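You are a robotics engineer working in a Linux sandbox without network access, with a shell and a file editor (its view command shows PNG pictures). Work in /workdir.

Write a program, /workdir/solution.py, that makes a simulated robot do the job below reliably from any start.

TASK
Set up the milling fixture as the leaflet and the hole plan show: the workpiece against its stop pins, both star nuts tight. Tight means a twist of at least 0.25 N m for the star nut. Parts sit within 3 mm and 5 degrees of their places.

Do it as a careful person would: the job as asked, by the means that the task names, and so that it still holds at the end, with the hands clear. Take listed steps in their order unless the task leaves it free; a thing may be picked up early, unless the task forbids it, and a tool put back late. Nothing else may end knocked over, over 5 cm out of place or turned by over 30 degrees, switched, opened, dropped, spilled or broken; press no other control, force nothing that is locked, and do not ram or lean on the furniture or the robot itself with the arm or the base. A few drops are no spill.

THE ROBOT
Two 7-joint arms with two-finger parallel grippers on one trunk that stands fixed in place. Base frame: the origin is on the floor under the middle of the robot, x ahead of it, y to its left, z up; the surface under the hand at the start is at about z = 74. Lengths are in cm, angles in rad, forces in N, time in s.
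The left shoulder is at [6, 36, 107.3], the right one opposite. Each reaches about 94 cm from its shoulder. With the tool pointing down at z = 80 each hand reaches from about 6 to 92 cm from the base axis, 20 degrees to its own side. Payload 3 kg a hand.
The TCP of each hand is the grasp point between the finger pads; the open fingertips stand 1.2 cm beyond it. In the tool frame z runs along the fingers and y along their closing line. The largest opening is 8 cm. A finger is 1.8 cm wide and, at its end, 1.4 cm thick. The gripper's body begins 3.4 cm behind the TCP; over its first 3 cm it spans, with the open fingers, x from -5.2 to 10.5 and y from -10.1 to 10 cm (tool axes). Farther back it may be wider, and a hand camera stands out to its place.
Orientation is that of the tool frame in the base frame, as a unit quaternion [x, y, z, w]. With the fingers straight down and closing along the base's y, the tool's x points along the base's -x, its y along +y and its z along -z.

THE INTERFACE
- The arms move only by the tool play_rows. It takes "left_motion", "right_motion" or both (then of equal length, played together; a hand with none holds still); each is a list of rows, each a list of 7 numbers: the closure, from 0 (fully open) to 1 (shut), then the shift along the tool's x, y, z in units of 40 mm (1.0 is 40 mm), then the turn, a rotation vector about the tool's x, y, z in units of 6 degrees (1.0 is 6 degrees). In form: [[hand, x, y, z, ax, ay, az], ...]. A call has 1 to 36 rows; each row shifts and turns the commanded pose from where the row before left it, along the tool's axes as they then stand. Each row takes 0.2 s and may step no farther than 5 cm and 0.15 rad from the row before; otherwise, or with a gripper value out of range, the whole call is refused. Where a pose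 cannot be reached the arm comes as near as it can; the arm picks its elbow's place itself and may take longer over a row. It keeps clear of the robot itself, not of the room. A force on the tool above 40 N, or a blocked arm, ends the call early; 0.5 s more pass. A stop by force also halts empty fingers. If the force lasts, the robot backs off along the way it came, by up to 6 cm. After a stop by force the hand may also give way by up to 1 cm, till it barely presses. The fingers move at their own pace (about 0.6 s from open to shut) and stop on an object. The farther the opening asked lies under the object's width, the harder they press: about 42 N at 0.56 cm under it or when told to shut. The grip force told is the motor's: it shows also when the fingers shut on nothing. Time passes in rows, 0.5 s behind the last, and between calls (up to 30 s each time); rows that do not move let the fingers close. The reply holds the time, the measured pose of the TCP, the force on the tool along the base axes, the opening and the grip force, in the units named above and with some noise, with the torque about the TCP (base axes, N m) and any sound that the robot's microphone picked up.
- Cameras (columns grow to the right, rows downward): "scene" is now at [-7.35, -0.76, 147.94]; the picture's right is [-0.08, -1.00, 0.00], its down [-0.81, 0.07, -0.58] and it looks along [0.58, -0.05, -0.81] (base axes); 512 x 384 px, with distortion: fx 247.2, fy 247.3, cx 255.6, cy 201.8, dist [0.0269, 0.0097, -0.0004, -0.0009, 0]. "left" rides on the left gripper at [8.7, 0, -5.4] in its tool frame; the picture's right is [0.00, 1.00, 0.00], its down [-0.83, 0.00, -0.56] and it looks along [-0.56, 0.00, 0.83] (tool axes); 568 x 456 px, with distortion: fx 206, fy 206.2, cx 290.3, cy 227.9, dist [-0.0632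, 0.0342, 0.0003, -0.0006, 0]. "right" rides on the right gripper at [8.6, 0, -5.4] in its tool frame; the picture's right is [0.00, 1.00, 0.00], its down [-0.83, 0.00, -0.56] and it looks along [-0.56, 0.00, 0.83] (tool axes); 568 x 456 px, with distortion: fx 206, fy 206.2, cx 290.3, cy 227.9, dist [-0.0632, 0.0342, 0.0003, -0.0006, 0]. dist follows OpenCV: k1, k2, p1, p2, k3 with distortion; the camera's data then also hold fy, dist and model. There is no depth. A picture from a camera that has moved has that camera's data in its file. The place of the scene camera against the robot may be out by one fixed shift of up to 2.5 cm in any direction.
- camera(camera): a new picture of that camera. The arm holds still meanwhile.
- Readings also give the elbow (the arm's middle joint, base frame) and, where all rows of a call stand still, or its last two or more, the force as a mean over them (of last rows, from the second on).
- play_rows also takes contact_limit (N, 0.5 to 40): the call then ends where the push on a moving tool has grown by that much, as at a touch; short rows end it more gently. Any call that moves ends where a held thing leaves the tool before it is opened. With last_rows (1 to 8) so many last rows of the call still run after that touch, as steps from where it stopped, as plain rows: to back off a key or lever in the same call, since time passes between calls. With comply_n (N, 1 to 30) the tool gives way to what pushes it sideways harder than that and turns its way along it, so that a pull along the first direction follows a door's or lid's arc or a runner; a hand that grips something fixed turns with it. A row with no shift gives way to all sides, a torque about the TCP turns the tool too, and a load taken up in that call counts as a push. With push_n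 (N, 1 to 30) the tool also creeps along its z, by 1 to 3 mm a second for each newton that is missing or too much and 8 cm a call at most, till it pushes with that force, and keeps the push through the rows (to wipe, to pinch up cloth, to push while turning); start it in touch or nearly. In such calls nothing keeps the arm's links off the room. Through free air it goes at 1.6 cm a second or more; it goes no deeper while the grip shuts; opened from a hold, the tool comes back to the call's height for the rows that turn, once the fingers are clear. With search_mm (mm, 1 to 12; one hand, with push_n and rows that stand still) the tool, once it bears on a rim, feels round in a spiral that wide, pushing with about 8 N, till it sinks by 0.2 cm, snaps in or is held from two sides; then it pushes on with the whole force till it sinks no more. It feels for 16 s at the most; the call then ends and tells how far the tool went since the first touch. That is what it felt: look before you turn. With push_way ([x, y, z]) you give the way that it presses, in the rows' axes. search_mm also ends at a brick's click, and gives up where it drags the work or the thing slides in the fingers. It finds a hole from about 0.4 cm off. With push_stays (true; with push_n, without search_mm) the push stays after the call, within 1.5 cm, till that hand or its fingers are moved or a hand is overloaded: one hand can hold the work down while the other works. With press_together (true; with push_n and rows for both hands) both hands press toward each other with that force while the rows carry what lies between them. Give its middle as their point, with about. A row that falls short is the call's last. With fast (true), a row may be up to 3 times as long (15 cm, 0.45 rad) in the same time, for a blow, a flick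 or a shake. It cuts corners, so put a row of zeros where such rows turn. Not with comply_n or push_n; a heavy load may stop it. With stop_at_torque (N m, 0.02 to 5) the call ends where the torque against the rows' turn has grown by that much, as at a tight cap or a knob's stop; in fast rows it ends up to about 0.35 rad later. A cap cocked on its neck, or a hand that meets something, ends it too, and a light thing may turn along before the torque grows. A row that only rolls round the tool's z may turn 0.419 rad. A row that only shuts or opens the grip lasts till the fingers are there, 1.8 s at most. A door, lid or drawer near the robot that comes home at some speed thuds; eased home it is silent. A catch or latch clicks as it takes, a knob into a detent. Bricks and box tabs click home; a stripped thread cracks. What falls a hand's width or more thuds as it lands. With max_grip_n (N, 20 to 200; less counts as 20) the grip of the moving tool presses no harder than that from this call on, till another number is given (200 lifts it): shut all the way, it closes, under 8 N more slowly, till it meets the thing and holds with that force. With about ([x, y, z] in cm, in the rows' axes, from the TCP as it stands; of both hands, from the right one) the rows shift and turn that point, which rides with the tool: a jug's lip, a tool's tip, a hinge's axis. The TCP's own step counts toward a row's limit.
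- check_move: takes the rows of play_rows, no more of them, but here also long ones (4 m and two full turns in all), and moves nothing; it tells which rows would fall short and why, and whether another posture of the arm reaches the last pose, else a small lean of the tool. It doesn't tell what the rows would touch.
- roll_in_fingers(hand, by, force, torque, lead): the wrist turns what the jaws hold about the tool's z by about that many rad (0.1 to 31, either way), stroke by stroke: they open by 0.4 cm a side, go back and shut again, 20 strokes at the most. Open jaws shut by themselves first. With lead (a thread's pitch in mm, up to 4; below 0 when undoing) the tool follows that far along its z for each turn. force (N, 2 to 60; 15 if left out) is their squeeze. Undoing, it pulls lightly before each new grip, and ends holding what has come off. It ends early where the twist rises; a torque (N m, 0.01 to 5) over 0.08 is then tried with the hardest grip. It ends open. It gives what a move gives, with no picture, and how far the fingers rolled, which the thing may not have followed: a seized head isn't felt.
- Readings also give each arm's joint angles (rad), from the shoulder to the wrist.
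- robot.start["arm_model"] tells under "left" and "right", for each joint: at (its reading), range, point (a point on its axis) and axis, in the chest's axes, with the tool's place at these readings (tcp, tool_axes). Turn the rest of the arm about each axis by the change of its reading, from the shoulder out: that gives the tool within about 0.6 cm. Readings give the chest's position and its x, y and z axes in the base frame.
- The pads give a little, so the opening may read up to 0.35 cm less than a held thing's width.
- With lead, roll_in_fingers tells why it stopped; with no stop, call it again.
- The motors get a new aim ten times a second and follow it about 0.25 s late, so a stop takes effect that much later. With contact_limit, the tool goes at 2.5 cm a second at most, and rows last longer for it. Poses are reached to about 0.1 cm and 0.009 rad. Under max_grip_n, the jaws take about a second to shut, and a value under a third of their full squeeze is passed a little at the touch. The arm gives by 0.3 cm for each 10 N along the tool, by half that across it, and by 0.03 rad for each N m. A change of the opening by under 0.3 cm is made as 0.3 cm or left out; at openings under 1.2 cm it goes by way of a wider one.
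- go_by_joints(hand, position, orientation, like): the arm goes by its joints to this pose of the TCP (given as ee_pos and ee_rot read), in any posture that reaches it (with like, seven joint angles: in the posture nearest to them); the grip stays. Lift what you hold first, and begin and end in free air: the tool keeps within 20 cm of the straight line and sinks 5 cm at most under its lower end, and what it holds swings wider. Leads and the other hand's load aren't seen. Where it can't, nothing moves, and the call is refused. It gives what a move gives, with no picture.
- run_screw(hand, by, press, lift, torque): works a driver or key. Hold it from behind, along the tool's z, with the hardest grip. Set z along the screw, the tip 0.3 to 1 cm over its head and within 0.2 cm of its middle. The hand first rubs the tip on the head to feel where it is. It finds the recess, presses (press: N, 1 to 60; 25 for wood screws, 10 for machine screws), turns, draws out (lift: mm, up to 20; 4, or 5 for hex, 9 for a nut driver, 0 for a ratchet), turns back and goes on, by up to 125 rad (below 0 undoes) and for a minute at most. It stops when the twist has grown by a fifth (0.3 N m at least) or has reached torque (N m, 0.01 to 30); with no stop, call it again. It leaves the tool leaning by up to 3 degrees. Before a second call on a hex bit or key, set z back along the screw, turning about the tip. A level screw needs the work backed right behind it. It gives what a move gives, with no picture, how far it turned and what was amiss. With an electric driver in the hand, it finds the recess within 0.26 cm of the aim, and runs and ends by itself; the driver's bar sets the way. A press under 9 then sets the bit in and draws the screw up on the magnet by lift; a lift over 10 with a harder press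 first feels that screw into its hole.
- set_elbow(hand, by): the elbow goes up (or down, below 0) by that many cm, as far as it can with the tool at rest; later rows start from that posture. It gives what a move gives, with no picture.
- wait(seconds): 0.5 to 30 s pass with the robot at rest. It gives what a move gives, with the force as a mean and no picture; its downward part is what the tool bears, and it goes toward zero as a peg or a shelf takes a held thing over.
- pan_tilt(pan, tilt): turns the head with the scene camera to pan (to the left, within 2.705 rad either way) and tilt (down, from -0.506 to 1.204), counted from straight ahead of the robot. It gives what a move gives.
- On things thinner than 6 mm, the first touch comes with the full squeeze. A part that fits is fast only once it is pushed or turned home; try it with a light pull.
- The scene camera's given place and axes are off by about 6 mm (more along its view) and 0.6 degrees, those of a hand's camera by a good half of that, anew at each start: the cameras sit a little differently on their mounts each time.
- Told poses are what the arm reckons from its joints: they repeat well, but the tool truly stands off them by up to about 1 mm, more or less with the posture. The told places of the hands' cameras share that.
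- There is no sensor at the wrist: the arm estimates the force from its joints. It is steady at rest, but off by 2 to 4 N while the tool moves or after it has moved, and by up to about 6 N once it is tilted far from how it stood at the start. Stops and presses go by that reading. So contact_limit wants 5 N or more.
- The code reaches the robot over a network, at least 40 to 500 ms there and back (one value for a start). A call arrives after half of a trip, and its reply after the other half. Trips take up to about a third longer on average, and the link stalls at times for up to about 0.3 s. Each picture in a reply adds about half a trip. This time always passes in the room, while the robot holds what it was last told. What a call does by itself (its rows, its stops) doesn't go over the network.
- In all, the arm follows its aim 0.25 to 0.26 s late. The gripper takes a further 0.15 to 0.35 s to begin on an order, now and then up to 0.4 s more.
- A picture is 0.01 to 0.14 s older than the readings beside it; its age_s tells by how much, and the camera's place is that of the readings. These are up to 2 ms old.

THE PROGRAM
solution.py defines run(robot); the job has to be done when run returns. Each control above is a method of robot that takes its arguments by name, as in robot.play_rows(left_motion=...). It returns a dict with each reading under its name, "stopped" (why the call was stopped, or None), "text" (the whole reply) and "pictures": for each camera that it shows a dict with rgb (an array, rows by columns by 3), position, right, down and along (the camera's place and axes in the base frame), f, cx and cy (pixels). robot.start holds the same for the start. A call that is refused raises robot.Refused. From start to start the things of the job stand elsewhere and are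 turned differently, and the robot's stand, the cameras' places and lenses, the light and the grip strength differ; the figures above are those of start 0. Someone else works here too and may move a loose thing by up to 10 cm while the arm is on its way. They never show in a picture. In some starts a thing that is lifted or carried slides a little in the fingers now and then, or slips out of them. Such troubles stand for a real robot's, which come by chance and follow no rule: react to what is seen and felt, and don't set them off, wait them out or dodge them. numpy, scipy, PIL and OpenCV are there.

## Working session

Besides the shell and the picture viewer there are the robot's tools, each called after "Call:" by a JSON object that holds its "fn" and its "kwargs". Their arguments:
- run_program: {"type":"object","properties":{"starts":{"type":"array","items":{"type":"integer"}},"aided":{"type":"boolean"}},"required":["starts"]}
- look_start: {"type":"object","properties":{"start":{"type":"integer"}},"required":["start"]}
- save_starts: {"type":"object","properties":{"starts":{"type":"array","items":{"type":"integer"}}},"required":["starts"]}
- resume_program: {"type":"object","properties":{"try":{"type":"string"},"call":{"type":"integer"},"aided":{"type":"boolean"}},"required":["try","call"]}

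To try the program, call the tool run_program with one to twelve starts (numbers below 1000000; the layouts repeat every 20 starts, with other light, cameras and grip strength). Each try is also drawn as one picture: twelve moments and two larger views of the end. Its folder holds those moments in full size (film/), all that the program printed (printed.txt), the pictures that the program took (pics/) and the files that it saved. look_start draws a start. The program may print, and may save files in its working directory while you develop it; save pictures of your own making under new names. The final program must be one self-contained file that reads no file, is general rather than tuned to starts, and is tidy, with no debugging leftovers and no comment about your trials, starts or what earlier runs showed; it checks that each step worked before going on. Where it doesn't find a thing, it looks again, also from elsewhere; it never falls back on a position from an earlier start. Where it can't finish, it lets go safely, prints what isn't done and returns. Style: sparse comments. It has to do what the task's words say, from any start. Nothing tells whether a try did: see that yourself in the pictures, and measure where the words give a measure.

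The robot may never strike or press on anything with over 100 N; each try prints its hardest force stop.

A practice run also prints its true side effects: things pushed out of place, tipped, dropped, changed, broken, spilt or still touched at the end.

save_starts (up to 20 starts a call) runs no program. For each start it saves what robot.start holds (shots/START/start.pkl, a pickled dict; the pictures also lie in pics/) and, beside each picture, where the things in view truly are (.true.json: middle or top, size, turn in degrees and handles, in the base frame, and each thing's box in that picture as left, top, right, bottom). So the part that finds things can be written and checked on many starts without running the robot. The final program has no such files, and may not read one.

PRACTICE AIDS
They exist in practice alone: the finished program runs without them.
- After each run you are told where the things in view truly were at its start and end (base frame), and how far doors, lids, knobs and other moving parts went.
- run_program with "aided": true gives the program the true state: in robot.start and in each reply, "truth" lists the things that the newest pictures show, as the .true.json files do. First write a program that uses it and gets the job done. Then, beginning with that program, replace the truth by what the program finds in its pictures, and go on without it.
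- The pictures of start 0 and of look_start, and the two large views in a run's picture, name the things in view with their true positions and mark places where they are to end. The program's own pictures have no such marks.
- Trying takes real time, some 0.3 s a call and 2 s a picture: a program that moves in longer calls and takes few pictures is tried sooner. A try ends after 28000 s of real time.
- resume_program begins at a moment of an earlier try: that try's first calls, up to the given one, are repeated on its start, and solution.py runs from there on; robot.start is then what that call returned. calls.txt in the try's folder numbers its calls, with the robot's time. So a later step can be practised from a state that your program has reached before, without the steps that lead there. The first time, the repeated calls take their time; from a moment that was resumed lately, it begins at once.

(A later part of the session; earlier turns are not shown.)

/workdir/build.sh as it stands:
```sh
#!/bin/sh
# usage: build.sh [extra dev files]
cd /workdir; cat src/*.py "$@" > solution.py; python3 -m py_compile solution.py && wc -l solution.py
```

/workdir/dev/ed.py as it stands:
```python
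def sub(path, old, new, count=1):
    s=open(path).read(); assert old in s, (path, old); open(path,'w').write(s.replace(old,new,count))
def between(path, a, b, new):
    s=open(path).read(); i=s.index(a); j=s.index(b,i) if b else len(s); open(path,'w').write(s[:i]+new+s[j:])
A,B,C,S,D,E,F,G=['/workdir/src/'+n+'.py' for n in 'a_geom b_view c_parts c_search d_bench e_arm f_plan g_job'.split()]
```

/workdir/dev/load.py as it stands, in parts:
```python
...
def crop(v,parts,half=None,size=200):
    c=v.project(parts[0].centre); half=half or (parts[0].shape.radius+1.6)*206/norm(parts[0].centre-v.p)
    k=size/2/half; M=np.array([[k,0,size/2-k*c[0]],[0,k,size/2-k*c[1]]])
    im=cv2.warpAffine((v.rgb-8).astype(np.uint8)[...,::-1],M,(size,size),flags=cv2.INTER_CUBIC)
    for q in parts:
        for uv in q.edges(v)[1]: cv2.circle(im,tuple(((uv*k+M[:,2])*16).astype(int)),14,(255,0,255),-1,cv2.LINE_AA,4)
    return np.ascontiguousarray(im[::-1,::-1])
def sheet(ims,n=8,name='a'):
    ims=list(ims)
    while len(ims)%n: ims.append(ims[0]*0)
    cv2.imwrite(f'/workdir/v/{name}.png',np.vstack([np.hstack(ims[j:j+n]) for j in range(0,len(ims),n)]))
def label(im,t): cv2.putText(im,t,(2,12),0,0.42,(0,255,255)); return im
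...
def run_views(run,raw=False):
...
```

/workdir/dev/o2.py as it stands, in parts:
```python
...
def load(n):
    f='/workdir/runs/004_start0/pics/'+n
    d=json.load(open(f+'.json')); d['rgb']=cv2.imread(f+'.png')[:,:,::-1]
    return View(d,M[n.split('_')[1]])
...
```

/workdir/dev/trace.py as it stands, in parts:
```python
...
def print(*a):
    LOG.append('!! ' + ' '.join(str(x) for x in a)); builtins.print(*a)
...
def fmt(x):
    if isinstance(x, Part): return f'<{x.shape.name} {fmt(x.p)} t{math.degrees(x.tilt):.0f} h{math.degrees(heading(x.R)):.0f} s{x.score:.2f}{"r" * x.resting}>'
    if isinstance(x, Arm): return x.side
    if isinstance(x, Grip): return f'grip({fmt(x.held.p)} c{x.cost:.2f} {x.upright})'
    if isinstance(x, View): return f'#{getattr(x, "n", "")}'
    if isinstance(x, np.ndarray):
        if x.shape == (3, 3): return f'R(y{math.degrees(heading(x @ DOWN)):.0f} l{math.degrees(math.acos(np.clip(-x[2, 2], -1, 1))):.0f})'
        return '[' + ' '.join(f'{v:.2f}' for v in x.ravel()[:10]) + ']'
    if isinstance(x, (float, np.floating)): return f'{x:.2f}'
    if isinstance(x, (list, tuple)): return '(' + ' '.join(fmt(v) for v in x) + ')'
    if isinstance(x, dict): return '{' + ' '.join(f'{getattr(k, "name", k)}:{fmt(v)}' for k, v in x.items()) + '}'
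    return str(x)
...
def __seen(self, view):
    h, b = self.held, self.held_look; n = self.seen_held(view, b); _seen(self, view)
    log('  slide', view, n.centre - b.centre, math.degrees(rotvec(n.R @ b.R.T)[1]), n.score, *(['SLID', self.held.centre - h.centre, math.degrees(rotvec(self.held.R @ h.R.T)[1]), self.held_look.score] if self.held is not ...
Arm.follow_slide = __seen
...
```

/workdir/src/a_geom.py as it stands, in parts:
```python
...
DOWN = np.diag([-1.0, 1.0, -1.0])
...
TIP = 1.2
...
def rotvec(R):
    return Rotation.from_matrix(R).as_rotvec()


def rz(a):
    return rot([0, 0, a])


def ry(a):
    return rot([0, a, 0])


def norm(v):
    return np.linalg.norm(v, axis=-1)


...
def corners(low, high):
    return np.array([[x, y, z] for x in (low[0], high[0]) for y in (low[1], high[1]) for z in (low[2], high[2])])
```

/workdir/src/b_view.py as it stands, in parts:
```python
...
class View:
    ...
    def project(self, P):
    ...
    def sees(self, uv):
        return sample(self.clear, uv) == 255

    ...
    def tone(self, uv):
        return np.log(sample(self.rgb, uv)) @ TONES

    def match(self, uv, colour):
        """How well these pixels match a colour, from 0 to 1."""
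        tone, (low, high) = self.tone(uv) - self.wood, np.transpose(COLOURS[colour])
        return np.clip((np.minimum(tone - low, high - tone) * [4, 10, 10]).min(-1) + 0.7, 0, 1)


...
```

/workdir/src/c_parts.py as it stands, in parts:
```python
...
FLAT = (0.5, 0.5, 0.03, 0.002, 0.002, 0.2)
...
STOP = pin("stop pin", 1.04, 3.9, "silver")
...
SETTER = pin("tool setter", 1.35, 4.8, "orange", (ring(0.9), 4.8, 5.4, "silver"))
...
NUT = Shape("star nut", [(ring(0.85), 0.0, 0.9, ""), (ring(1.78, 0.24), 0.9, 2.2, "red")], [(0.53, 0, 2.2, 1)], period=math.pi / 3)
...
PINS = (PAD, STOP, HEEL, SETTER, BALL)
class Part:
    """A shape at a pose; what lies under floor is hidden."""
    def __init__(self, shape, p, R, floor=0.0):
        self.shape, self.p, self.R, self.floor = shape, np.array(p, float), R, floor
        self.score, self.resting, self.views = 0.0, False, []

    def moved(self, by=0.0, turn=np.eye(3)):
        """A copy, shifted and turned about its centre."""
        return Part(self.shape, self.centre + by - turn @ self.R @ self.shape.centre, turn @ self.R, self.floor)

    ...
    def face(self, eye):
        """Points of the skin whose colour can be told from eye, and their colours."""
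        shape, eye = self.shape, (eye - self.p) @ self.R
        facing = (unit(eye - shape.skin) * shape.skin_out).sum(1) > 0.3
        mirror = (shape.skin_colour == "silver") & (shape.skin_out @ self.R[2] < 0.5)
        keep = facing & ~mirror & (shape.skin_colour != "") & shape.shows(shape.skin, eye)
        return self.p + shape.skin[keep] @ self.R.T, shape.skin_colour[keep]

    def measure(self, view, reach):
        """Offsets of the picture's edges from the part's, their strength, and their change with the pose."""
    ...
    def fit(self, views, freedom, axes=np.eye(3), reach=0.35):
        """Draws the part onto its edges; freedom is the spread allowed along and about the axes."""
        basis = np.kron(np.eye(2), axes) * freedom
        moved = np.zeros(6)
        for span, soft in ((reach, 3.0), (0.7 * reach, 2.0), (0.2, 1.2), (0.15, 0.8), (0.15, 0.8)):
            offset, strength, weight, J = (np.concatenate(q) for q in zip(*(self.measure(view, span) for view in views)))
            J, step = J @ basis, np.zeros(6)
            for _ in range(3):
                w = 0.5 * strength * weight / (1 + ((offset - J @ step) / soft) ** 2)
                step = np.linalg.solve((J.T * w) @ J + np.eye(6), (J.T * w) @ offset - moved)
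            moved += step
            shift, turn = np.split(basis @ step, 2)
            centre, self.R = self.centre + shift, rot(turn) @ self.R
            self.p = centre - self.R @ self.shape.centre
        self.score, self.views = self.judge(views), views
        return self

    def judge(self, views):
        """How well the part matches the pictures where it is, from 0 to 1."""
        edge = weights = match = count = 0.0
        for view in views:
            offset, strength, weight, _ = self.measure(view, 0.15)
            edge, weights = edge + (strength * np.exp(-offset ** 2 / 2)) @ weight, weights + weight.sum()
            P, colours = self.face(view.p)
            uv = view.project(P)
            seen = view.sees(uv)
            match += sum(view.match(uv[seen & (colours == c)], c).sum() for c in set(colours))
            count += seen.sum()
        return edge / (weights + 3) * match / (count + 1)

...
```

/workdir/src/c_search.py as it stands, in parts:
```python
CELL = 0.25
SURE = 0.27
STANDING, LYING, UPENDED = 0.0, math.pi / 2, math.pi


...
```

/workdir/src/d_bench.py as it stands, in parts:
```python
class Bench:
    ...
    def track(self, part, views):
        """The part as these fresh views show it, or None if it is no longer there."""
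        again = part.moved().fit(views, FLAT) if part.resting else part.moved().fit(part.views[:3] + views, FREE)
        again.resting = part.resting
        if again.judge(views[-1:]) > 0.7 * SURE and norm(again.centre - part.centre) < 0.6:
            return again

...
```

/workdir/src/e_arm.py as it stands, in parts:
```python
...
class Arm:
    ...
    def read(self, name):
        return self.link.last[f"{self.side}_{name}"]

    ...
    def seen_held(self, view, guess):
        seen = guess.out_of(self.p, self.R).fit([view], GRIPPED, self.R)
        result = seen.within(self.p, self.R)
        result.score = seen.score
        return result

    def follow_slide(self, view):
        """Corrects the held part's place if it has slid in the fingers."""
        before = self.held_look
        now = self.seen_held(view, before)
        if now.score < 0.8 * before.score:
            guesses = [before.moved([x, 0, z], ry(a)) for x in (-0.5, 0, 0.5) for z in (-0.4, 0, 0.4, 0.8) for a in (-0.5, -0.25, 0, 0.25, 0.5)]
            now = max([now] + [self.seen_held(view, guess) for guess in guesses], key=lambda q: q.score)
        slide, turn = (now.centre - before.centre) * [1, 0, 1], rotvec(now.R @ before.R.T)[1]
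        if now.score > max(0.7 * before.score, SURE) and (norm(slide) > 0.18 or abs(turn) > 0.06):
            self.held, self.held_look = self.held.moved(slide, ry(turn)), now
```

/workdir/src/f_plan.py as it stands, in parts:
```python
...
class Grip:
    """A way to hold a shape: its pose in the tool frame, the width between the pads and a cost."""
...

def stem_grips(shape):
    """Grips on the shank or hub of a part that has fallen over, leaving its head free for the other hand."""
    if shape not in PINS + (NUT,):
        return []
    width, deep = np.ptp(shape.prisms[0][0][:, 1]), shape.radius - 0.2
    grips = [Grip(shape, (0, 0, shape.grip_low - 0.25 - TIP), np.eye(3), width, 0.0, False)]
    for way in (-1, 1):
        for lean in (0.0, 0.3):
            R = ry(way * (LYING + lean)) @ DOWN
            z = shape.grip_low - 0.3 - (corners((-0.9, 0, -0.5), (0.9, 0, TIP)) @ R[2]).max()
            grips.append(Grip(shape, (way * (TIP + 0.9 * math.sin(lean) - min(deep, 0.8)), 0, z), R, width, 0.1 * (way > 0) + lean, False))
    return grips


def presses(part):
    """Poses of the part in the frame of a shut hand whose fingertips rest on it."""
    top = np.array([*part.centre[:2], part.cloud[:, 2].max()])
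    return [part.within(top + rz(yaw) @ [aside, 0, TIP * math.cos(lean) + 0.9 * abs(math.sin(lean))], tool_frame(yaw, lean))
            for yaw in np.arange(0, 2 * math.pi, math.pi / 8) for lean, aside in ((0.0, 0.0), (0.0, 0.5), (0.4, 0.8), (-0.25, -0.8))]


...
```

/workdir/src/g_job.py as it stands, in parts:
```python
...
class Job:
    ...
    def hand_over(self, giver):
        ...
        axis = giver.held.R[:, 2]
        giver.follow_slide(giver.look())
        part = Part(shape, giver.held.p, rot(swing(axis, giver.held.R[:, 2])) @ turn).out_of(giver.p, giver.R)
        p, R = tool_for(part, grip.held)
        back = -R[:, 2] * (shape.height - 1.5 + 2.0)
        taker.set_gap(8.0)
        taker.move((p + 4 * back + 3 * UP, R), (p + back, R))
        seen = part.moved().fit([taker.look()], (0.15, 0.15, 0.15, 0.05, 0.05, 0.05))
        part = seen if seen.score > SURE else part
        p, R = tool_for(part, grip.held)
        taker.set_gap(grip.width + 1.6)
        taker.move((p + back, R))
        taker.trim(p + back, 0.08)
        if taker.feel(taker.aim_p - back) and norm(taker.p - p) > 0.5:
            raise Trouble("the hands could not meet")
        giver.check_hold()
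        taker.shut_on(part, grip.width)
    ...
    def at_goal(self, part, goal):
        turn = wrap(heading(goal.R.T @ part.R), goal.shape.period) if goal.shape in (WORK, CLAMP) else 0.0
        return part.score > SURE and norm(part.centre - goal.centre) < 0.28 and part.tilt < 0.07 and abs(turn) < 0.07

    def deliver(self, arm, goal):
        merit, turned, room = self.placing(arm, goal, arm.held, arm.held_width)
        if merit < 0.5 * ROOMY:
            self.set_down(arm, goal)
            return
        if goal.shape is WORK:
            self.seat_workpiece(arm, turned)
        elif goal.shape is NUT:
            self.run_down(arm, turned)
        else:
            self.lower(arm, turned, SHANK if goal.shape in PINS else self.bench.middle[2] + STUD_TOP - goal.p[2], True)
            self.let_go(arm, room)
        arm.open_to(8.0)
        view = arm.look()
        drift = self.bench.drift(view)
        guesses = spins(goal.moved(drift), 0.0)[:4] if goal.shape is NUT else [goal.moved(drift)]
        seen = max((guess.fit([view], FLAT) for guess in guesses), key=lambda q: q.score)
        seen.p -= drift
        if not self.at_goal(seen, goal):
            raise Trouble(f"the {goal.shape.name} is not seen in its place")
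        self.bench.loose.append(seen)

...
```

Call:
{"fn": "run_program", "kwargs": {"starts": [0,8,3]}}

```text
start 0: the program ran to its end; ended at 713 s after 463 calls; force stops 0; side effects: none; picture: runs/014_start0/film.png
truly, at the start (base frame, cm): rest pad middle [53.0, 47.6, 75.3], turned 109.0 degrees; rest pad middle [40.3, 33.2, 75.3], turned 42.0 degrees; rest pad middle [32.6, 8.0, 75.3], turned 59.0 degrees; stop pin middle [40.3, 37.5, 75.9], turned 131.0 degrees; stop pin middle [38.5, 21.7, 75.9], turned -106.0 degrees; stop pin middle [58.7, 35.9, 75.9], turned 123.0 degrees; heel post middle [38.1, 44.0, 76.3], turned -127.0 degrees; heel post middle [60.2, 20.9, 76.3], turned -61.0 degrees; datum ball middle [59.2, 50.4, 76.5], turned 28.0 degrees; tool setter middle [33.0, -1.9, 76.7], turned 83.0 degrees; aluminium workpiece middle [36.4, -39.8, 75.7], turned 33.0 degrees; strap clamp middle [35.0, -17.5, 74.6], turned -109.0 degrees; thick washer middle [41.2, -25.0, 74.4], turned 141.0 degrees; strap clamp middle [50.1, -56.9, 74.6], turned 147.0 degrees; thick washer middle [58.1, -24.4, 74.4], turned -171.0 degrees; star nut middle [53.2, -19.2, 75.1], turned -93.0 degrees
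truly, at the end (base frame, cm): rest pad middle [47.5, 0.0, 76.0], turned 138.0 degrees; rest pad middle [50.5, -6.0, 76.0], turned 146.0 degrees; stop pin middle [53.5, -6.0, 76.7], turned 99.0 degrees; stop pin middle [47.5, 9.0, 76.7], turned 95.0 degrees; heel post middle [50.5, -12.0, 77.0], turned -127.0 degrees; heel post middle [50.5, 12.0, 77.0], turned -151.0 degrees; datum ball middle [59.2, 50.4, 76.5], turned 28.0 degrees; tool setter middle [33.0, -1.9, 76.7], turned 83.0 degrees; aluminium workpiece middle [49.7, 0.1, 79.1], turned 90.0 degrees; strap clamp middle [50.4, -9.3, 79.8], turned -90.0 degrees; thick washer middle [50.4, -9.0, 80.8], turned 139.0 degrees; strap clamp middle [50.5, 9.4, 79.8], turned 90.0 degrees; thick washer middle [50.6, 9.0, 80.8], turned -170.0 degrees; star nut middle [53.2, -19.2, 75.1], turned -93.0 degrees; star nut middle [55.4, -30.8, 75.1], turned 161.0 degrees; pin stand middle [48.5, 32.0, 75.0], turned -90.0 degrees
the stop pin slipped out; trying again
the star nut is not where it was; trying again
the star nut is not where it was; trying again
the star nut is not where it was; trying again
the star nut is not where it was; trying again
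the star nut is not where it was; trying again
the star nut is not where it was; trying again
the star nut is not where it was; trying again
Stopped: the star nut could not be put in. Not done: star nut C2, star nut C8, tool setter A8, datum ball E1

start 8: the program ran to its end; ended at 958 s after 430 calls; force stops 0; side effects: none; picture: runs/014_start8/film.png
truly, at the start (base frame, cm): rest pad middle [52.7, 39.9, 75.3], turned -24.0 degrees; rest pad middle [62.7, 15.8, 75.3], turned -64.0 degrees; rest pad middle [30.2, 15.3, 75.3], turned -11.0 degrees; stop pin middle [27.8, 37.3, 75.9], turned 170.0 degrees; stop pin middle [28.2, 22.3, 75.9], turned 174.0 degrees; stop pin middle [52.7, 32.7, 75.0], turned 90.0 degrees; heel post middle [28.0, 27.6, 76.3], turned 59.0 degrees; heel post middle [55.9, 24.4, 76.3], turned -177.0 degrees; datum ball middle [56.6, 30.4, 76.5], turned -88.0 degrees; tool setter middle [57.3, 35.9, 76.7], turned 139.0 degrees; aluminium workpiece middle [30.7, -32.5, 75.7], turned -119.0 degrees; strap clamp middle [43.8, -20.4, 74.6], turned -139.0 degrees; thick washer middle [31.7, -20.6, 74.4], turned 14.0 degrees; strap clamp middle [45.9, -55.0, 74.6], turned -106.0 degrees; thick washer middle [27.3, -4.9, 74.4], turned 138.0 degrees; star nut middle [57.8, -36.8, 75.1], turned 96.0 degrees
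truly, at the end (base frame, cm): rest pad middle [45.5, -6.0, 76.0], turned 161.0 degrees; stop pin middle [48.5, 6.0, 76.6], turned 153.0 degrees; stop pin middle [42.5, 9.0, 76.6], turned 53.0 degrees; stop pin middle [48.5, -6.0, 76.7], turned 45.0 degrees; heel post middle [45.5, -12.0, 77.0], turned 135.0 degrees; heel post middle [45.5, 12.0, 77.0], turned 48.0 degrees; datum ball middle [51.5, 12.0, 77.2], turned -103.0 degrees; tool setter middle [39.5, -9.0, 77.4], turned -86.0 degrees; aluminium workpiece middle [44.7, 0.1, 79.1], turned -90.0 degrees; strap clamp middle [45.6, -9.3, 79.8], turned -90.0 degrees; thick washer middle [45.5, -9.0, 80.8], turned 15.0 degrees; strap clamp middle [45.5, 9.3, 79.8], turned 90.0 degrees; thick washer middle [45.5, 9.0, 80.8], turned 137.0 degrees; star nut middle [45.5, 9.0, 82.3], turned 120.0 degrees; star nut middle [45.5, -9.0, 82.3], turned 41.0 degrees; pin stand middle [43.5, 32.0, 75.0], turned -90.0 degrees
the stop pin is not seen in its place; trying again

start 3: the program ran to its end; ended at 1019 s after 500 calls; force stops 0; side effects: none; picture: runs/014_start3/film.png
truly, at the start (base frame, cm): rest pad middle [64.4, 34.4, 75.3], turned 13.0 degrees; rest pad middle [37.3, 15.8, 75.3], turned 56.0 degrees; rest pad middle [38.6, 29.5, 75.3], turned 147.0 degrees; stop pin middle [61.7, 40.1, 75.9], turned 27.0 degrees; stop pin middle [50.7, 27.2, 76.4], turned -90.0 degrees; stop pin middle [67.7, 20.3, 75.9], turned 24.0 degrees; heel post middle [37.2, 42.4, 76.3], turned -15.0 degrees; heel post middle [37.0, 10.9, 76.3], turned 110.0 degrees; datum ball middle [45.0, 35.1, 76.5], turned -92.0 degrees; tool setter middle [63.5, 21.1, 75.3], turned -90.0 degrees; aluminium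 workpiece middle [44.9, -27.6, 75.7], turned 122.0 degrees; strap clamp middle [66.9, -23.8, 74.6], turned -87.0 degrees; thick washer middle [41.2, 5.2, 74.4], turned 143.0 degrees; strap clamp middle [58.4, -40.2, 74.6], turned -69.0 degrees; thick washer middle [51.9, -40.4, 74.4], turned -68.0 degrees; star nut middle [55.8, -23.7, 75.1], turned -144.0 degrees
truly, at the end (base frame, cm): rest pad middle [52.5, 0.0, 76.0], turned 13.0 degrees; rest pad middle [55.5, -6.0, 76.0], turned 41.0 degrees; stop pin middle [52.5, 9.1, 76.7], turned 27.0 degrees; stop pin middle [58.5, 6.0, 76.6], turned -104.0 degrees; stop pin middle [58.5, -6.0, 76.7], turned 54.0 degrees; heel post middle [55.5, -12.0, 77.0], turned -90.0 degrees; heel post middle [55.5, 12.0, 77.0], turned 110.0 degrees; datum ball middle [45.0, 35.1, 76.5], turned -92.0 degrees; tool setter middle [63.5, 21.1, 75.3], turned -90.0 degrees; aluminium workpiece middle [54.7, 0.1, 79.1], turned -90.0 degrees; strap clamp middle [55.6, -9.3, 79.8], turned -90.0 degrees; thick washer middle [55.6, -9.0, 80.8], turned 143.0 degrees; strap clamp middle [55.5, 9.3, 79.8], turned 90.0 degrees; thick washer middle [55.5, 9.0, 80.8], turned -68.0 degrees; star nut middle [55.5, 9.0, 82.3], turned -125.0 degrees; star nut middle [55.5, -9.0, 82.3], turned -155.0 degrees
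the tool setter is not where it was; trying again
the tool setter is not where it was; trying again
the tool setter is not where it was; trying again
the tool setter is not where it was; trying again
the tool setter is not where it was; trying again
the tool setter is not where it was; trying again
the tool setter is not where it was; trying again
Stopped: the tool setter could not be put in. Not done: tool setter A8, datum ball E1
```

```bash
cd /workdir; ./lg 014_start8 'install <strap' 200 | grep -v -e 'drift #' -e install | cut -c1-250 | head -64; ./lg 014_start0 'install <star' 8;  ./lg 014_start3 'install <tool' 8
```

```text
 412.8 > pick right <strap clamp [46.04 -54.72 74.05] t0 h-106 s0.70r> grip([0.00 0.00 1.45] c0.00 True) <strap clamp [46.04 -54.72 74.05] t0 h-106 s0.00> 2.03
 418.7   track (#80) <strap clamp [46.04 -54.74 74.04] t0 h-106 s0.77r>
 424.8   track (#80 #81) <strap clamp [46.03 -54.74 74.04] t0 h-106 s0.74r>
 426.3   shut_on R(y-107 l0) 2.76 <strap clamp [0.05 0.00 1.48] t180 h180 s0.00> <strap clamp [0.08 -0.03 1.46] t180 h-180 s0.56>
 426.3 > lower right <strap clamp [45.48 9.07 79.27] t0 h90 s0.00> 3.00 True
 433.6   slide #83 [-0.14 0.03 -0.09] 0.38 0.72
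 435.4   slide #84 [-0.11 0.04 -0.05] 0.44 0.73
 438.8      play_rows right {contact_limit:7.00} (45.51 9.24 83.66) (-0.70 -0.60 2.20) w 2.76 stopped in row 5 (right hand): the force on the tool changed
 444.1      play_rows right {push_n:8.00 search_mm:3.50 push_way:(0.00 -0.00 1.00)} (45.55 9.06 80.70) (-0.60 -1.30 2.70) w 2.76 stopped in row 2 (right hand): it sank and bears again, or i the right tool went 
 444.1   lower <strap clamp [45.56 8.91 79.27] t0 h90 s0.00> R(y90 l0) q (0.17 0.72 0.69 1.98 -0.71 0.70 -0.27)
 447.7   at_goal True <strap clamp [45.54 9.02 79.25] t0 h91 s0.69> [0.06 -0.04 -0.01]
 447.7   at_goal True <strap clamp [45.54 9.02 79.25] t0 h91 s0.69> [0.06 -0.04 -0.01]
 447.7 > pick right <strap clamp [44.01 -20.14 74.03] t0 h-139 s0.71r> grip([0.00 0.00 1.45] c0.00 True) <strap clamp [44.01 -20.14 74.03] t0 h-139 s0.00> 1.28
 450.3   track (#86) <strap clamp [44.05 -20.10 74.02] t0 h-139 s0.79r>
 454.9   track (#86 #87) <strap clamp [44.06 -20.08 74.02] t0 h-140 s0.73r>
 456.7   shut_on R(y41 l0) 2.76 <strap clamp [0.03 0.00 1.48] t180 h0 s0.00> <strap clamp [-0.08 0.08 1.56] t179 h0 s0.69>
 456.7 > lower right <strap clamp [45.49 -8.93 79.27] t0 h-90 s0.00> 3.00 True
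 460.1   slide #89 [-0.03 -0.02 -0.03] 0.39 0.68
 461.9   slide #90 [-0.01 -0.02 -0.03] 0.41 0.72
 466.8      play_rows right {contact_limit:7.00} (45.59 -8.85 80.67) (-1.80 -0.50 1.00) w 2.76 stopped in row 17 (right hand): the force on the tool change
 466.8   lower <strap clamp [45.60 -8.97 79.24] t0 h-90 s0.00> R(y90 l0) q (-0.20 0.46 0.70 2.41 -0.69 0.46 -0.48)
 470.2   at_goal True <strap clamp [45.55 -8.93 79.25] t0 h-90 s0.75> [0.06 0.00 -0.01]
 470.2   at_goal True <strap clamp [45.55 -8.93 79.25] t0 h-90 s0.75> [0.06 0.00 -0.01]
 470.2 > pick right <washer [27.30 -4.81 74.07] t0 h-0 s0.84r> grip([0.00 0.00 1.37] c0.00 True) <washer [27.30 -4.81 74.07] t0 h90 s0.00> 1.97
 472.9   track (#92) <washer [27.33 -4.82 74.07] t0 h-1 s0.68r>
 478.1   track (#92 #93) <washer [27.33 -4.80 74.08] t0 h0 s0.68r>
 480.0   shut_on R(y90 l0) 2.45 <washer [-0.03 -0.00 1.42] t180 h-180 s0.00> <washer [-0.12 0.03 1.45] t179 h-180 s0.66>
 480.0 > lower right <washer [45.48 9.07 80.47] t0 h90 s0.00> 1.80 True
 483.6   slide #95 [0.02 0.01 0.01] -0.26 0.75
 485.4   slide #96 [0.00 -0.01 -0.00] -0.40 0.70
 489.5      play_rows right {contact_limit:7.00} (45.45 9.10 81.89) (0.10 -0.30 1.00) w 2.42 stopped in row 12 (right hand): the force on the tool change
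 489.5   lower <washer [45.47 9.04 80.52] t0 h90 s0.00> R(y90 l0) q (0.19 0.68 0.67 1.99 -0.66 0.69 -0.29)
 492.9   at_goal True <washer [45.46 9.07 80.47] t0 h90 s0.68> [-0.02 -0.00 0.00]
 492.9   at_goal True <washer [45.46 9.07 80.47] t0 h90 s0.68> [-0.02 -0.00 0.00]
 492.9 > pick right <washer [31.74 -20.54 74.07] t0 h-1 s0.75r> grip([0.00 0.00 1.37] c0.00 True) <washer [31.74 -20.54 74.07] t0 h90 s0.00> 1.97
 496.0   track (#98) <washer [31.70 -20.50 74.07] t0 h-1 s0.69r>
 501.1   track (#98 #99) <washer [31.71 -20.50 74.08] t0 h-0 s0.68r>
 502.5   shut_on R(y90 l0) 2.42 <washer [-0.00 0.00 1.43] t180 h180 s0.00> <washer [-0.05 0.02 1.45] t178 h180 s0.67>
 502.5 > lower right <washer [45.49 -8.93 80.47] t0 h90 s0.00> 1.80 True
 506.2   slide #101 [0.04 0.01 -0.03] 0.29 0.71
 508.0   slide #102 [0.04 0.02 -0.02] 0.51 0.68
 511.9      play_rows right {contact_limit:7.00} (45.55 -8.83 81.86) (0.80 -0.90 2.20) w 2.42 stopped in row 11 (right hand): the force on the tool change
 511.9   lower <washer [45.56 -8.92 80.48] t0 h90 s0.00> R(y90 l0) q (-0.13 0.39 0.65 2.43 -0.55 0.46 -0.57)
 515.5   at_goal True <washer [45.54 -8.93 80.47] t0 h-90 s0.61> [0.05 0.00 0.00]
 515.5   at_goal True <washer [45.54 -8.93 80.47] t0 h-90 s0.61> [0.05 0.00 0.00]
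 515.5 > pick right <star nut [57.79 -36.79 74.06] t0 h36 s0.58r> grip([0.00 0.00 2.35] c0.00 True) <star nut [57.79 -36.79 74.06] t0 h96 s0.00> 2.94
 518.4   track (#104) <star nut [57.80 -36.79 74.06] t0 h36 s0.70r>
 523.2   track (#104 #105) <star nut [57.80 -36.78 74.06] t0 h36 s0.46r>
 525.1   shut_on R(y96 l0) 3.43 <star nut [-0.04 -0.00 2.41] t180 h180 s0.00> <star nut [-0.06 0.00 2.42] t180 h180 s0.19>
 525.1 > run_down right <star nut [45.48 9.07 81.27] t0 h90 s0.00>
 525.1 > lower right <star nut [45.48 9.07 82.27] t0 h90 s0.00> 0.00 True
 530.5   slide #107 [0.03 0.02 -0.02] 0.35 0.42
 532.2   slide #108 [0.06 0.02 -0.02] 0.35 0.49
 534.7      play_rows right {contact_limit:7.00} (45.49 9.16 84.53) (-0.70 -0.30 2.00) w 3.43 stopped in row 4 (right hand): the force on the tool changed
 534.7   lower <star nut [45.51 9.10 82.17] t0 h90 s0.00> R(y90 l0) q (0.24 0.59 0.63 2.01 -0.54 0.70 -0.36)
 600.3      roll_in_fingers right {by:25.00 torque:0.45 lead:1.25} (45.47 9.08 84.04) (-0.30 0.00 1.10) w 5.21  fingers rolled:18.675 strokes:7
 665.8      roll_in_fingers right {by:25.00 torque:0.45 lead:1.25} (45.46 9.12 83.72) (-0.50 0.10 -0.60) w 5.21  fingers rolled:15.708 strokes:6
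 691.9      roll_in_fingers right {by:25.00 torque:0.45 lead:1.25} (45.47 9.03 83.58) (-0.10 0.10 0.80) w 5.21 the twist at the wrist rose to the torque asked for fingers rolled:2.356 strokes:3
 695.3   at_goal True <star nut [45.44 9.08 81.27] t0 h-0 s0.73> [-0.04 0.02 0.00]
 695.3   at_goal True <star nut [45.44 9.08 81.27] t0 h-0 s0.73> [-0.04 0.02 0.00]
 695.3 > pick right <star nut [44.38 -32.08 74.04] t0 h8 s0.73r> grip([0.00 0.00 2.35] c0.00 True) <star nut [44.38 -32.08 74.04] t0 h8 s0.00> 2.93
 698.9   track (#110) <star nut [44.37 -32.07 74.04] t0 h8 s0.71r>
 703.6   track (#110 #111) <star nut [44.37 -32.06 74.07] t0 h8 s0.59r>
 705.4   shut_on R(y8 l0) 3.43 <star nut [-0.04 0.00 2.31] t180 h180 s0.00> <star nut [-0.12 0.07 2.32] t180 h180 s0.31>
 530.9 > install <star nut [50.54 8.95 81.21] t0 h90 s0.00>
 530.9 > pick right <star nut [55.45 -30.83 73.97] t0 h41 s0.70r> grip([0.00 0.00 2.35] c0.00 True) <star nut [55.45 -30.83 73.97] t0 h101 s0.00> 2.92
 533.7   track (#105) <star nut [55.44 -30.79 73.98] t0 h40 s0.53r>
 538.9   track (#105 #106) None
!! the star nut is not where it was; trying again
 540.4 > hunt right [55.44 -30.73 76.29]
 556.7   update (#107 #108 #109 #110) True 
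 556.7 > pick right <star nut [55.46 -30.84 74.01] t0 h41 s0.86r> grip([0.00 0.00 2.35] c0.00 True) <star nut [55.46 -30.84 74.01] t0 h101 s0.00> 2.95
 843.5 > install <tool setter [49.47 -9.03 74.71] t0 h-90 s0.00>
 843.5 > pick left <tool setter [60.89 20.91 75.36] t90 h-89 s0.52r> grip([0.30 0.00 0.40] c0.00 False) <tool setter [60.89 20.91 75.36] t90 h1 s0.00> 1.71
 852.2   track (#112) <tool setter [60.93 21.00 75.36] t90 h-88 s0.50r>
 857.3   track (#112 #113) None
!! the tool setter is not where it was; trying again
 858.4 > hunt left [61.26 21.08 75.68]
 870.3   update (#114 #115 #116 #117) True 
 870.3 > pick left <tool setter [60.94 21.06 75.36] t90 h89 s0.50r> grip([0.30 0.00 0.40] c0.00 False) <tool setter [60.94 21.06 75.36] t90 h-1 s0.00> 1.78
```

```bash
cd /workdir && cat > dev/t15.py <<'EOF'
exec(open('/workdir/dev/load.py').read())
def detail(q,v):
    offset, strength, weight, _ = q.measure(v, 0.15)
    e=(strength * np.exp(-offset ** 2 / 2)) @ weight/(weight.sum()+3)
    P,c=q.face(v.p); uv=v.project(P); s=v.sees(uv)
    t=v.tone(uv[s])-v.wood
    print(v.n,q.shape.name,'edge',round(e,2),round(weight.sum()),'n',s.sum(),'match',round(np.mean([v.match(u[None],k)[0] for u,k in zip(uv[s],c[s])]),2),np.percentile(t,[10,50,90],axis=0).T.round(2).tolist())
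ims=[]
for run,n,q in (('014_start0',106,Part(NUT,[55.44,-30.79,73.98],rz(math.radians(40)))),('014_start3',113,Part(SETTER,[60.93,21.0,75.36],ry(math.pi/2))),
    ('011_start2',None,None),('010_start2',55,Part(STOP,[36.99,22.33,73.98],np.eye(3)))):
    if q is None: continue
    V,S=run_views(run)
    for v in V[n-1:n+(2 if '010' in run else 1)]:
        f=q.moved().fit([v],FLAT); detail(f,v); ims.append(label(crop(v,[f],size=280),f'{v.n} {f.score:.2f}'))
sheet(ims,4)
EOF
python3 dev/t15.py; grep -B12 -A3 'not seen in' runs/014_start8/log.txt | grep -v '^          ' | cut -c1-200; grep -B3 -A18 'slipped' runs/014_start0/log.txt | cut -c1-200 | grep -v -e washer -e nut -e clamp -e heel
```

```text
105 star nut edge 0.83 58 n 36 match 0.66 [[-1.04, -0.34, -0.21], [0.45, 0.61, 0.81], [0.01, 0.28, 0.29]]
106 star nut edge 0.7 59 n 40 match 0.04 [[-1.17, -0.34, 0.05], [0.09, 0.29, 0.98], [-0.01, 0.31, 0.32]]
112 tool setter edge 0.66 51 n 35 match 0.76 [[-1.26, -0.76, -0.42], [0.17, 0.42, 0.48], [-0.76, -0.41, -0.1]]
113 tool setter edge 0.62 42 n 25 match 0.08 [[-1.81, -1.45, -0.67], [0.12, 0.4, 0.45], [-0.5, -0.42, 0.07]]
54 stop pin edge 0.54 40 n 20 match 1.0 [[0.11, 0.13, 0.15], [-0.27, -0.27, -0.23], [0.3, 0.33, 0.34]]
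55 stop pin edge 0.64 42 n 16 match 1.0 [[-0.06, -0.03, 0.06], [-0.27, -0.26, -0.24], [0.33, 0.33, 0.33]]
56 stop pin edge 0.58 33 n 16 match 1.0 [[0.02, 0.07, 0.15], [-0.27, -0.25, -0.24], [0.32, 0.33, 0.33]]
 165.5   track (#36) <stop pin [28.26 22.41 74.07] t0 h1 s0.47r>
 170.5   track (#36 #37) <stop pin [28.29 22.41 74.07] t0 h2 s0.41r>
 172.0   shut_on R(y-60 l14) 2.03 <stop pin [-0.91 -0.00 3.44] t166 h180 s0.00> <stop pin [-0.96 0.02 3.41] t165 h180 s0.20>
 172.0 > lower left <stop pin [42.48 9.07 74.77] t0 h180 s0.00> 1.50 True
 177.2   slide #39 [-0.09 -0.03 0.01] 0.04 0.07
 177.2   drift #39 [-0.04 0.00 0.03]
 181.2   slide #40 [0.04 -0.03 -0.02] 1.40 0.02
 181.2   drift #40 [-0.01 0.01 0.00]
 186.2      play_rows left {contact_limit:7.00} (42.50 9.01 78.40) (0.40 -1.80 3.50) w 2.03 stopped in row 11 (left hand): the force on the tool changed
 186.2   lower <stop pin [42.44 9.08 74.79] t0 h180 s0.00> R(y180 l14) q (0.05 0.43 0.45 2.47 -1.42 0.29 -1.33)
 189.5   drift #41 [-0.02 -0.01 0.02]
 189.5   at_goal False <stop pin [42.29 9.05 74.77] t0 h-90 s0.27> [-0.19 -0.01 0.00]
!! the stop pin is not seen in its place; trying again
 190.4 > hunt left [42.50 9.09 84.37]
 205.9   update (#42 #43 #44 #45) True 
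 219.3   shut_on R(y-0 l0) 1.98 <stop pin [-0.06 0.00 4.12] t180 h180 s0.00> <stop pin [-0.08 -0.03 4.11] t180 h180 s0.63>
 219.3 > lower left <stop pin [53.54 5.95 74.71] t0 h-15 s0.00> 1.50 True
 220.8      play_rows left {} (38.49 21.73 82.19) (0.10 0.00 -1.30) w 0.00 stopped in row 2 (left hand): the held thing left the tool; 
!! the stop pin slipped out; trying again
 222.1 > hunt left [38.56 21.77 82.16]
 235.2   update (#47 #48 #49 #50) True 
          <workpiece [36.43 -39.84 73.99] t0 h33 s0.66r> 
          <tool setter [32.96 -1.95 74.02] t0 h8 s0.71r> 
          <stop pin [40.41 37.55 74.01] t0 h-5 s0.58r> 
          <datum ball [59.34 50.35 74.03] t0 h1 s0.55r> 
          <stop pin [38.55 21.77 73.99] t0 h-1 s0.50r>
 235.2 > pick left <stop pin [38.55 21.77 73.99] t0 h-1 s0.50r> grip([0.00 0.00 4.10] c0.10 True) <stop pin [38.55 21.77 73.99] t0 h-135 s0.00> 3.00
 240.3   track (#51) <stop pin [38.52 21.76 73.99] t0 h-3 s0.52r>
 245.7   track (#51 #52) <stop pin [38.47 21.73 74.00] t0 h-2 s0.47r>
```

View /workdir/v/a.png

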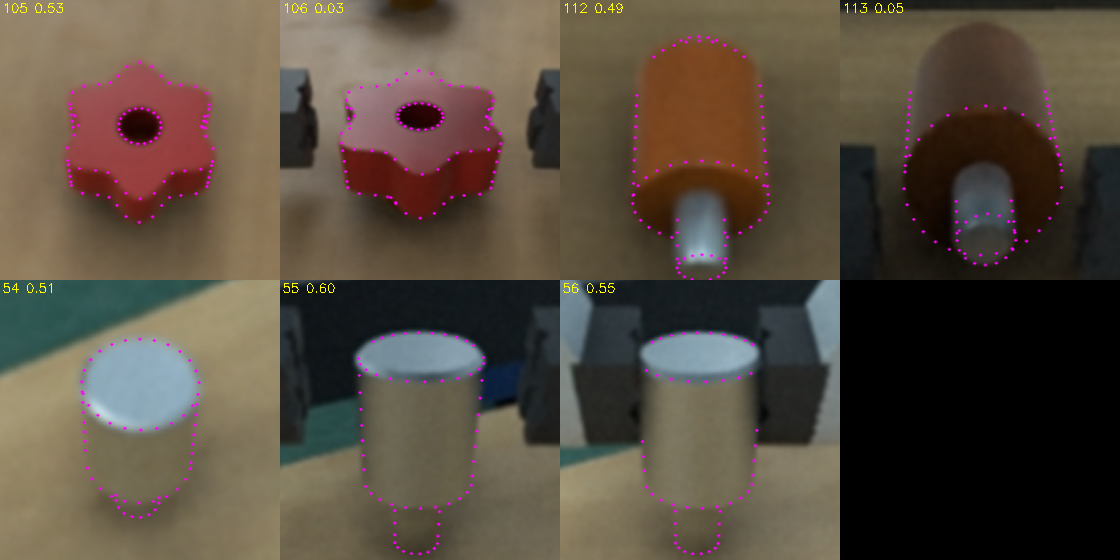

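```bash
cd /workdir && python3 - <<'EOF'
exec(open('dev/ed.py').read())
sub(C,'''        self.score, self.resting, self.views = 0.0, False, []''','''        self.sharp, self.score, self.resting, self.views = 0.0, 0.0, False, []''')
sub(C,'''        self.score, self.views = self.judge(views), views
''','''        (self.sharp, self.score), self.views = self.judge(views), views
''')
sub(C,'''"""How well the part matches the pictures where it is, from 0 to 1."""''','''"""How well the part matches the pictures where it is, from 0 to 1: by its edges, and by edges and colour."""''')
sub(C,'''        return edge / (weights + 3) * match / (count + 1)''','''        return edge / (weights + 3) * np.array([1, match / (count + 1)])''')
sub(S,'SURE = 0.27\n','SURE = 0.27\nSHARP = 0.33\n')
sub(D,'again.judge(views[-1:]) > 0.7 * SURE','again.judge(views[-1:])[0] > SHARP')
sub(E,'result.score = seen.score','result.sharp = seen.sharp')
between(E,'    def follow_slide(',None,'''    def follow_slide(self, view):
        """Corrects the held part's place if it has slid in the fingers."""
        before = self.held_look
        now = self.seen_held(view, before)
        if now.sharp < 0.8 * before.sharp:
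            guesses = [before.moved([x, 0, z], ry(a)) for x in (-0.5, 0, 0.5) for z in (-0.4, 0, 0.4, 0.8) for a in (-0.5, -0.25, 0, 0.25, 0.5)]
            now = max([now] + [self.seen_held(view, guess) for guess in guesses], key=lambda q: q.sharp)
        slide, turn = (now.centre - before.centre) * [1, 0, 1], rotvec(now.R @ before.R.T)[1]
        if now.sharp > max(0.75 * before.sharp, SHARP) and (norm(slide) > 0.2 or abs(turn) > 0.07):
            self.held, self.held_look = self.held.moved(slide, ry(turn)), now
''')
sub(G,'return part.score > SURE and norm','return part.sharp > SHARP and norm')
sub(G,'''for guess in guesses), key=lambda q: q.score)''','''for guess in guesses), key=lambda q: q.sharp)''')
sub(G,'part = seen if seen.score > SURE else part','part = seen if seen.sharp > SHARP else part')
between(F,'def stem_grips(','def presses(','''def stem_grips(shape):
    """Grips on the shank or hub of a part that has fallen over, leaving its head free for the other hand."""
    if shape not in PINS + (NUT,):
        return []
    width = np.ptp(shape.prisms[0][0][:, 1])
    grips = [Grip(shape, (0, 0, shape.grip_low - 0.25 - TIP), np.eye(3), width, 0.0, False)]
    for way, lean, deep in itertools.product((-1, 1), (0.0, 0.3, -0.27), (min(shape.radius - 0.2, 0.8), 0.35)):
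        R = ry(way * (LYING + lean)) @ DOWN
        z = shape.grip_low - 0.3 - (corners((-0.9, 0, -0.5), (0.9, 0, TIP)) @ R[2]).max()
        grips.append(Grip(shape, (way * (TIP - deep), 0, z), R, width, 0.1 * (way > 0) + abs(lean) - 0.5 * deep, False))
    return grips


''')
T='dev/trace.py'
sub(T,"s{x.score:.2f}","s{x.score:.2f} e{x.sharp:.2f}")
sub(T,"n.score, *","n.sharp, *"); sub(T,"self.held_look.score","self.held_look.sharp")
EOF
./build.sh dev/trace.py
```

```text
1553 solution.py
```

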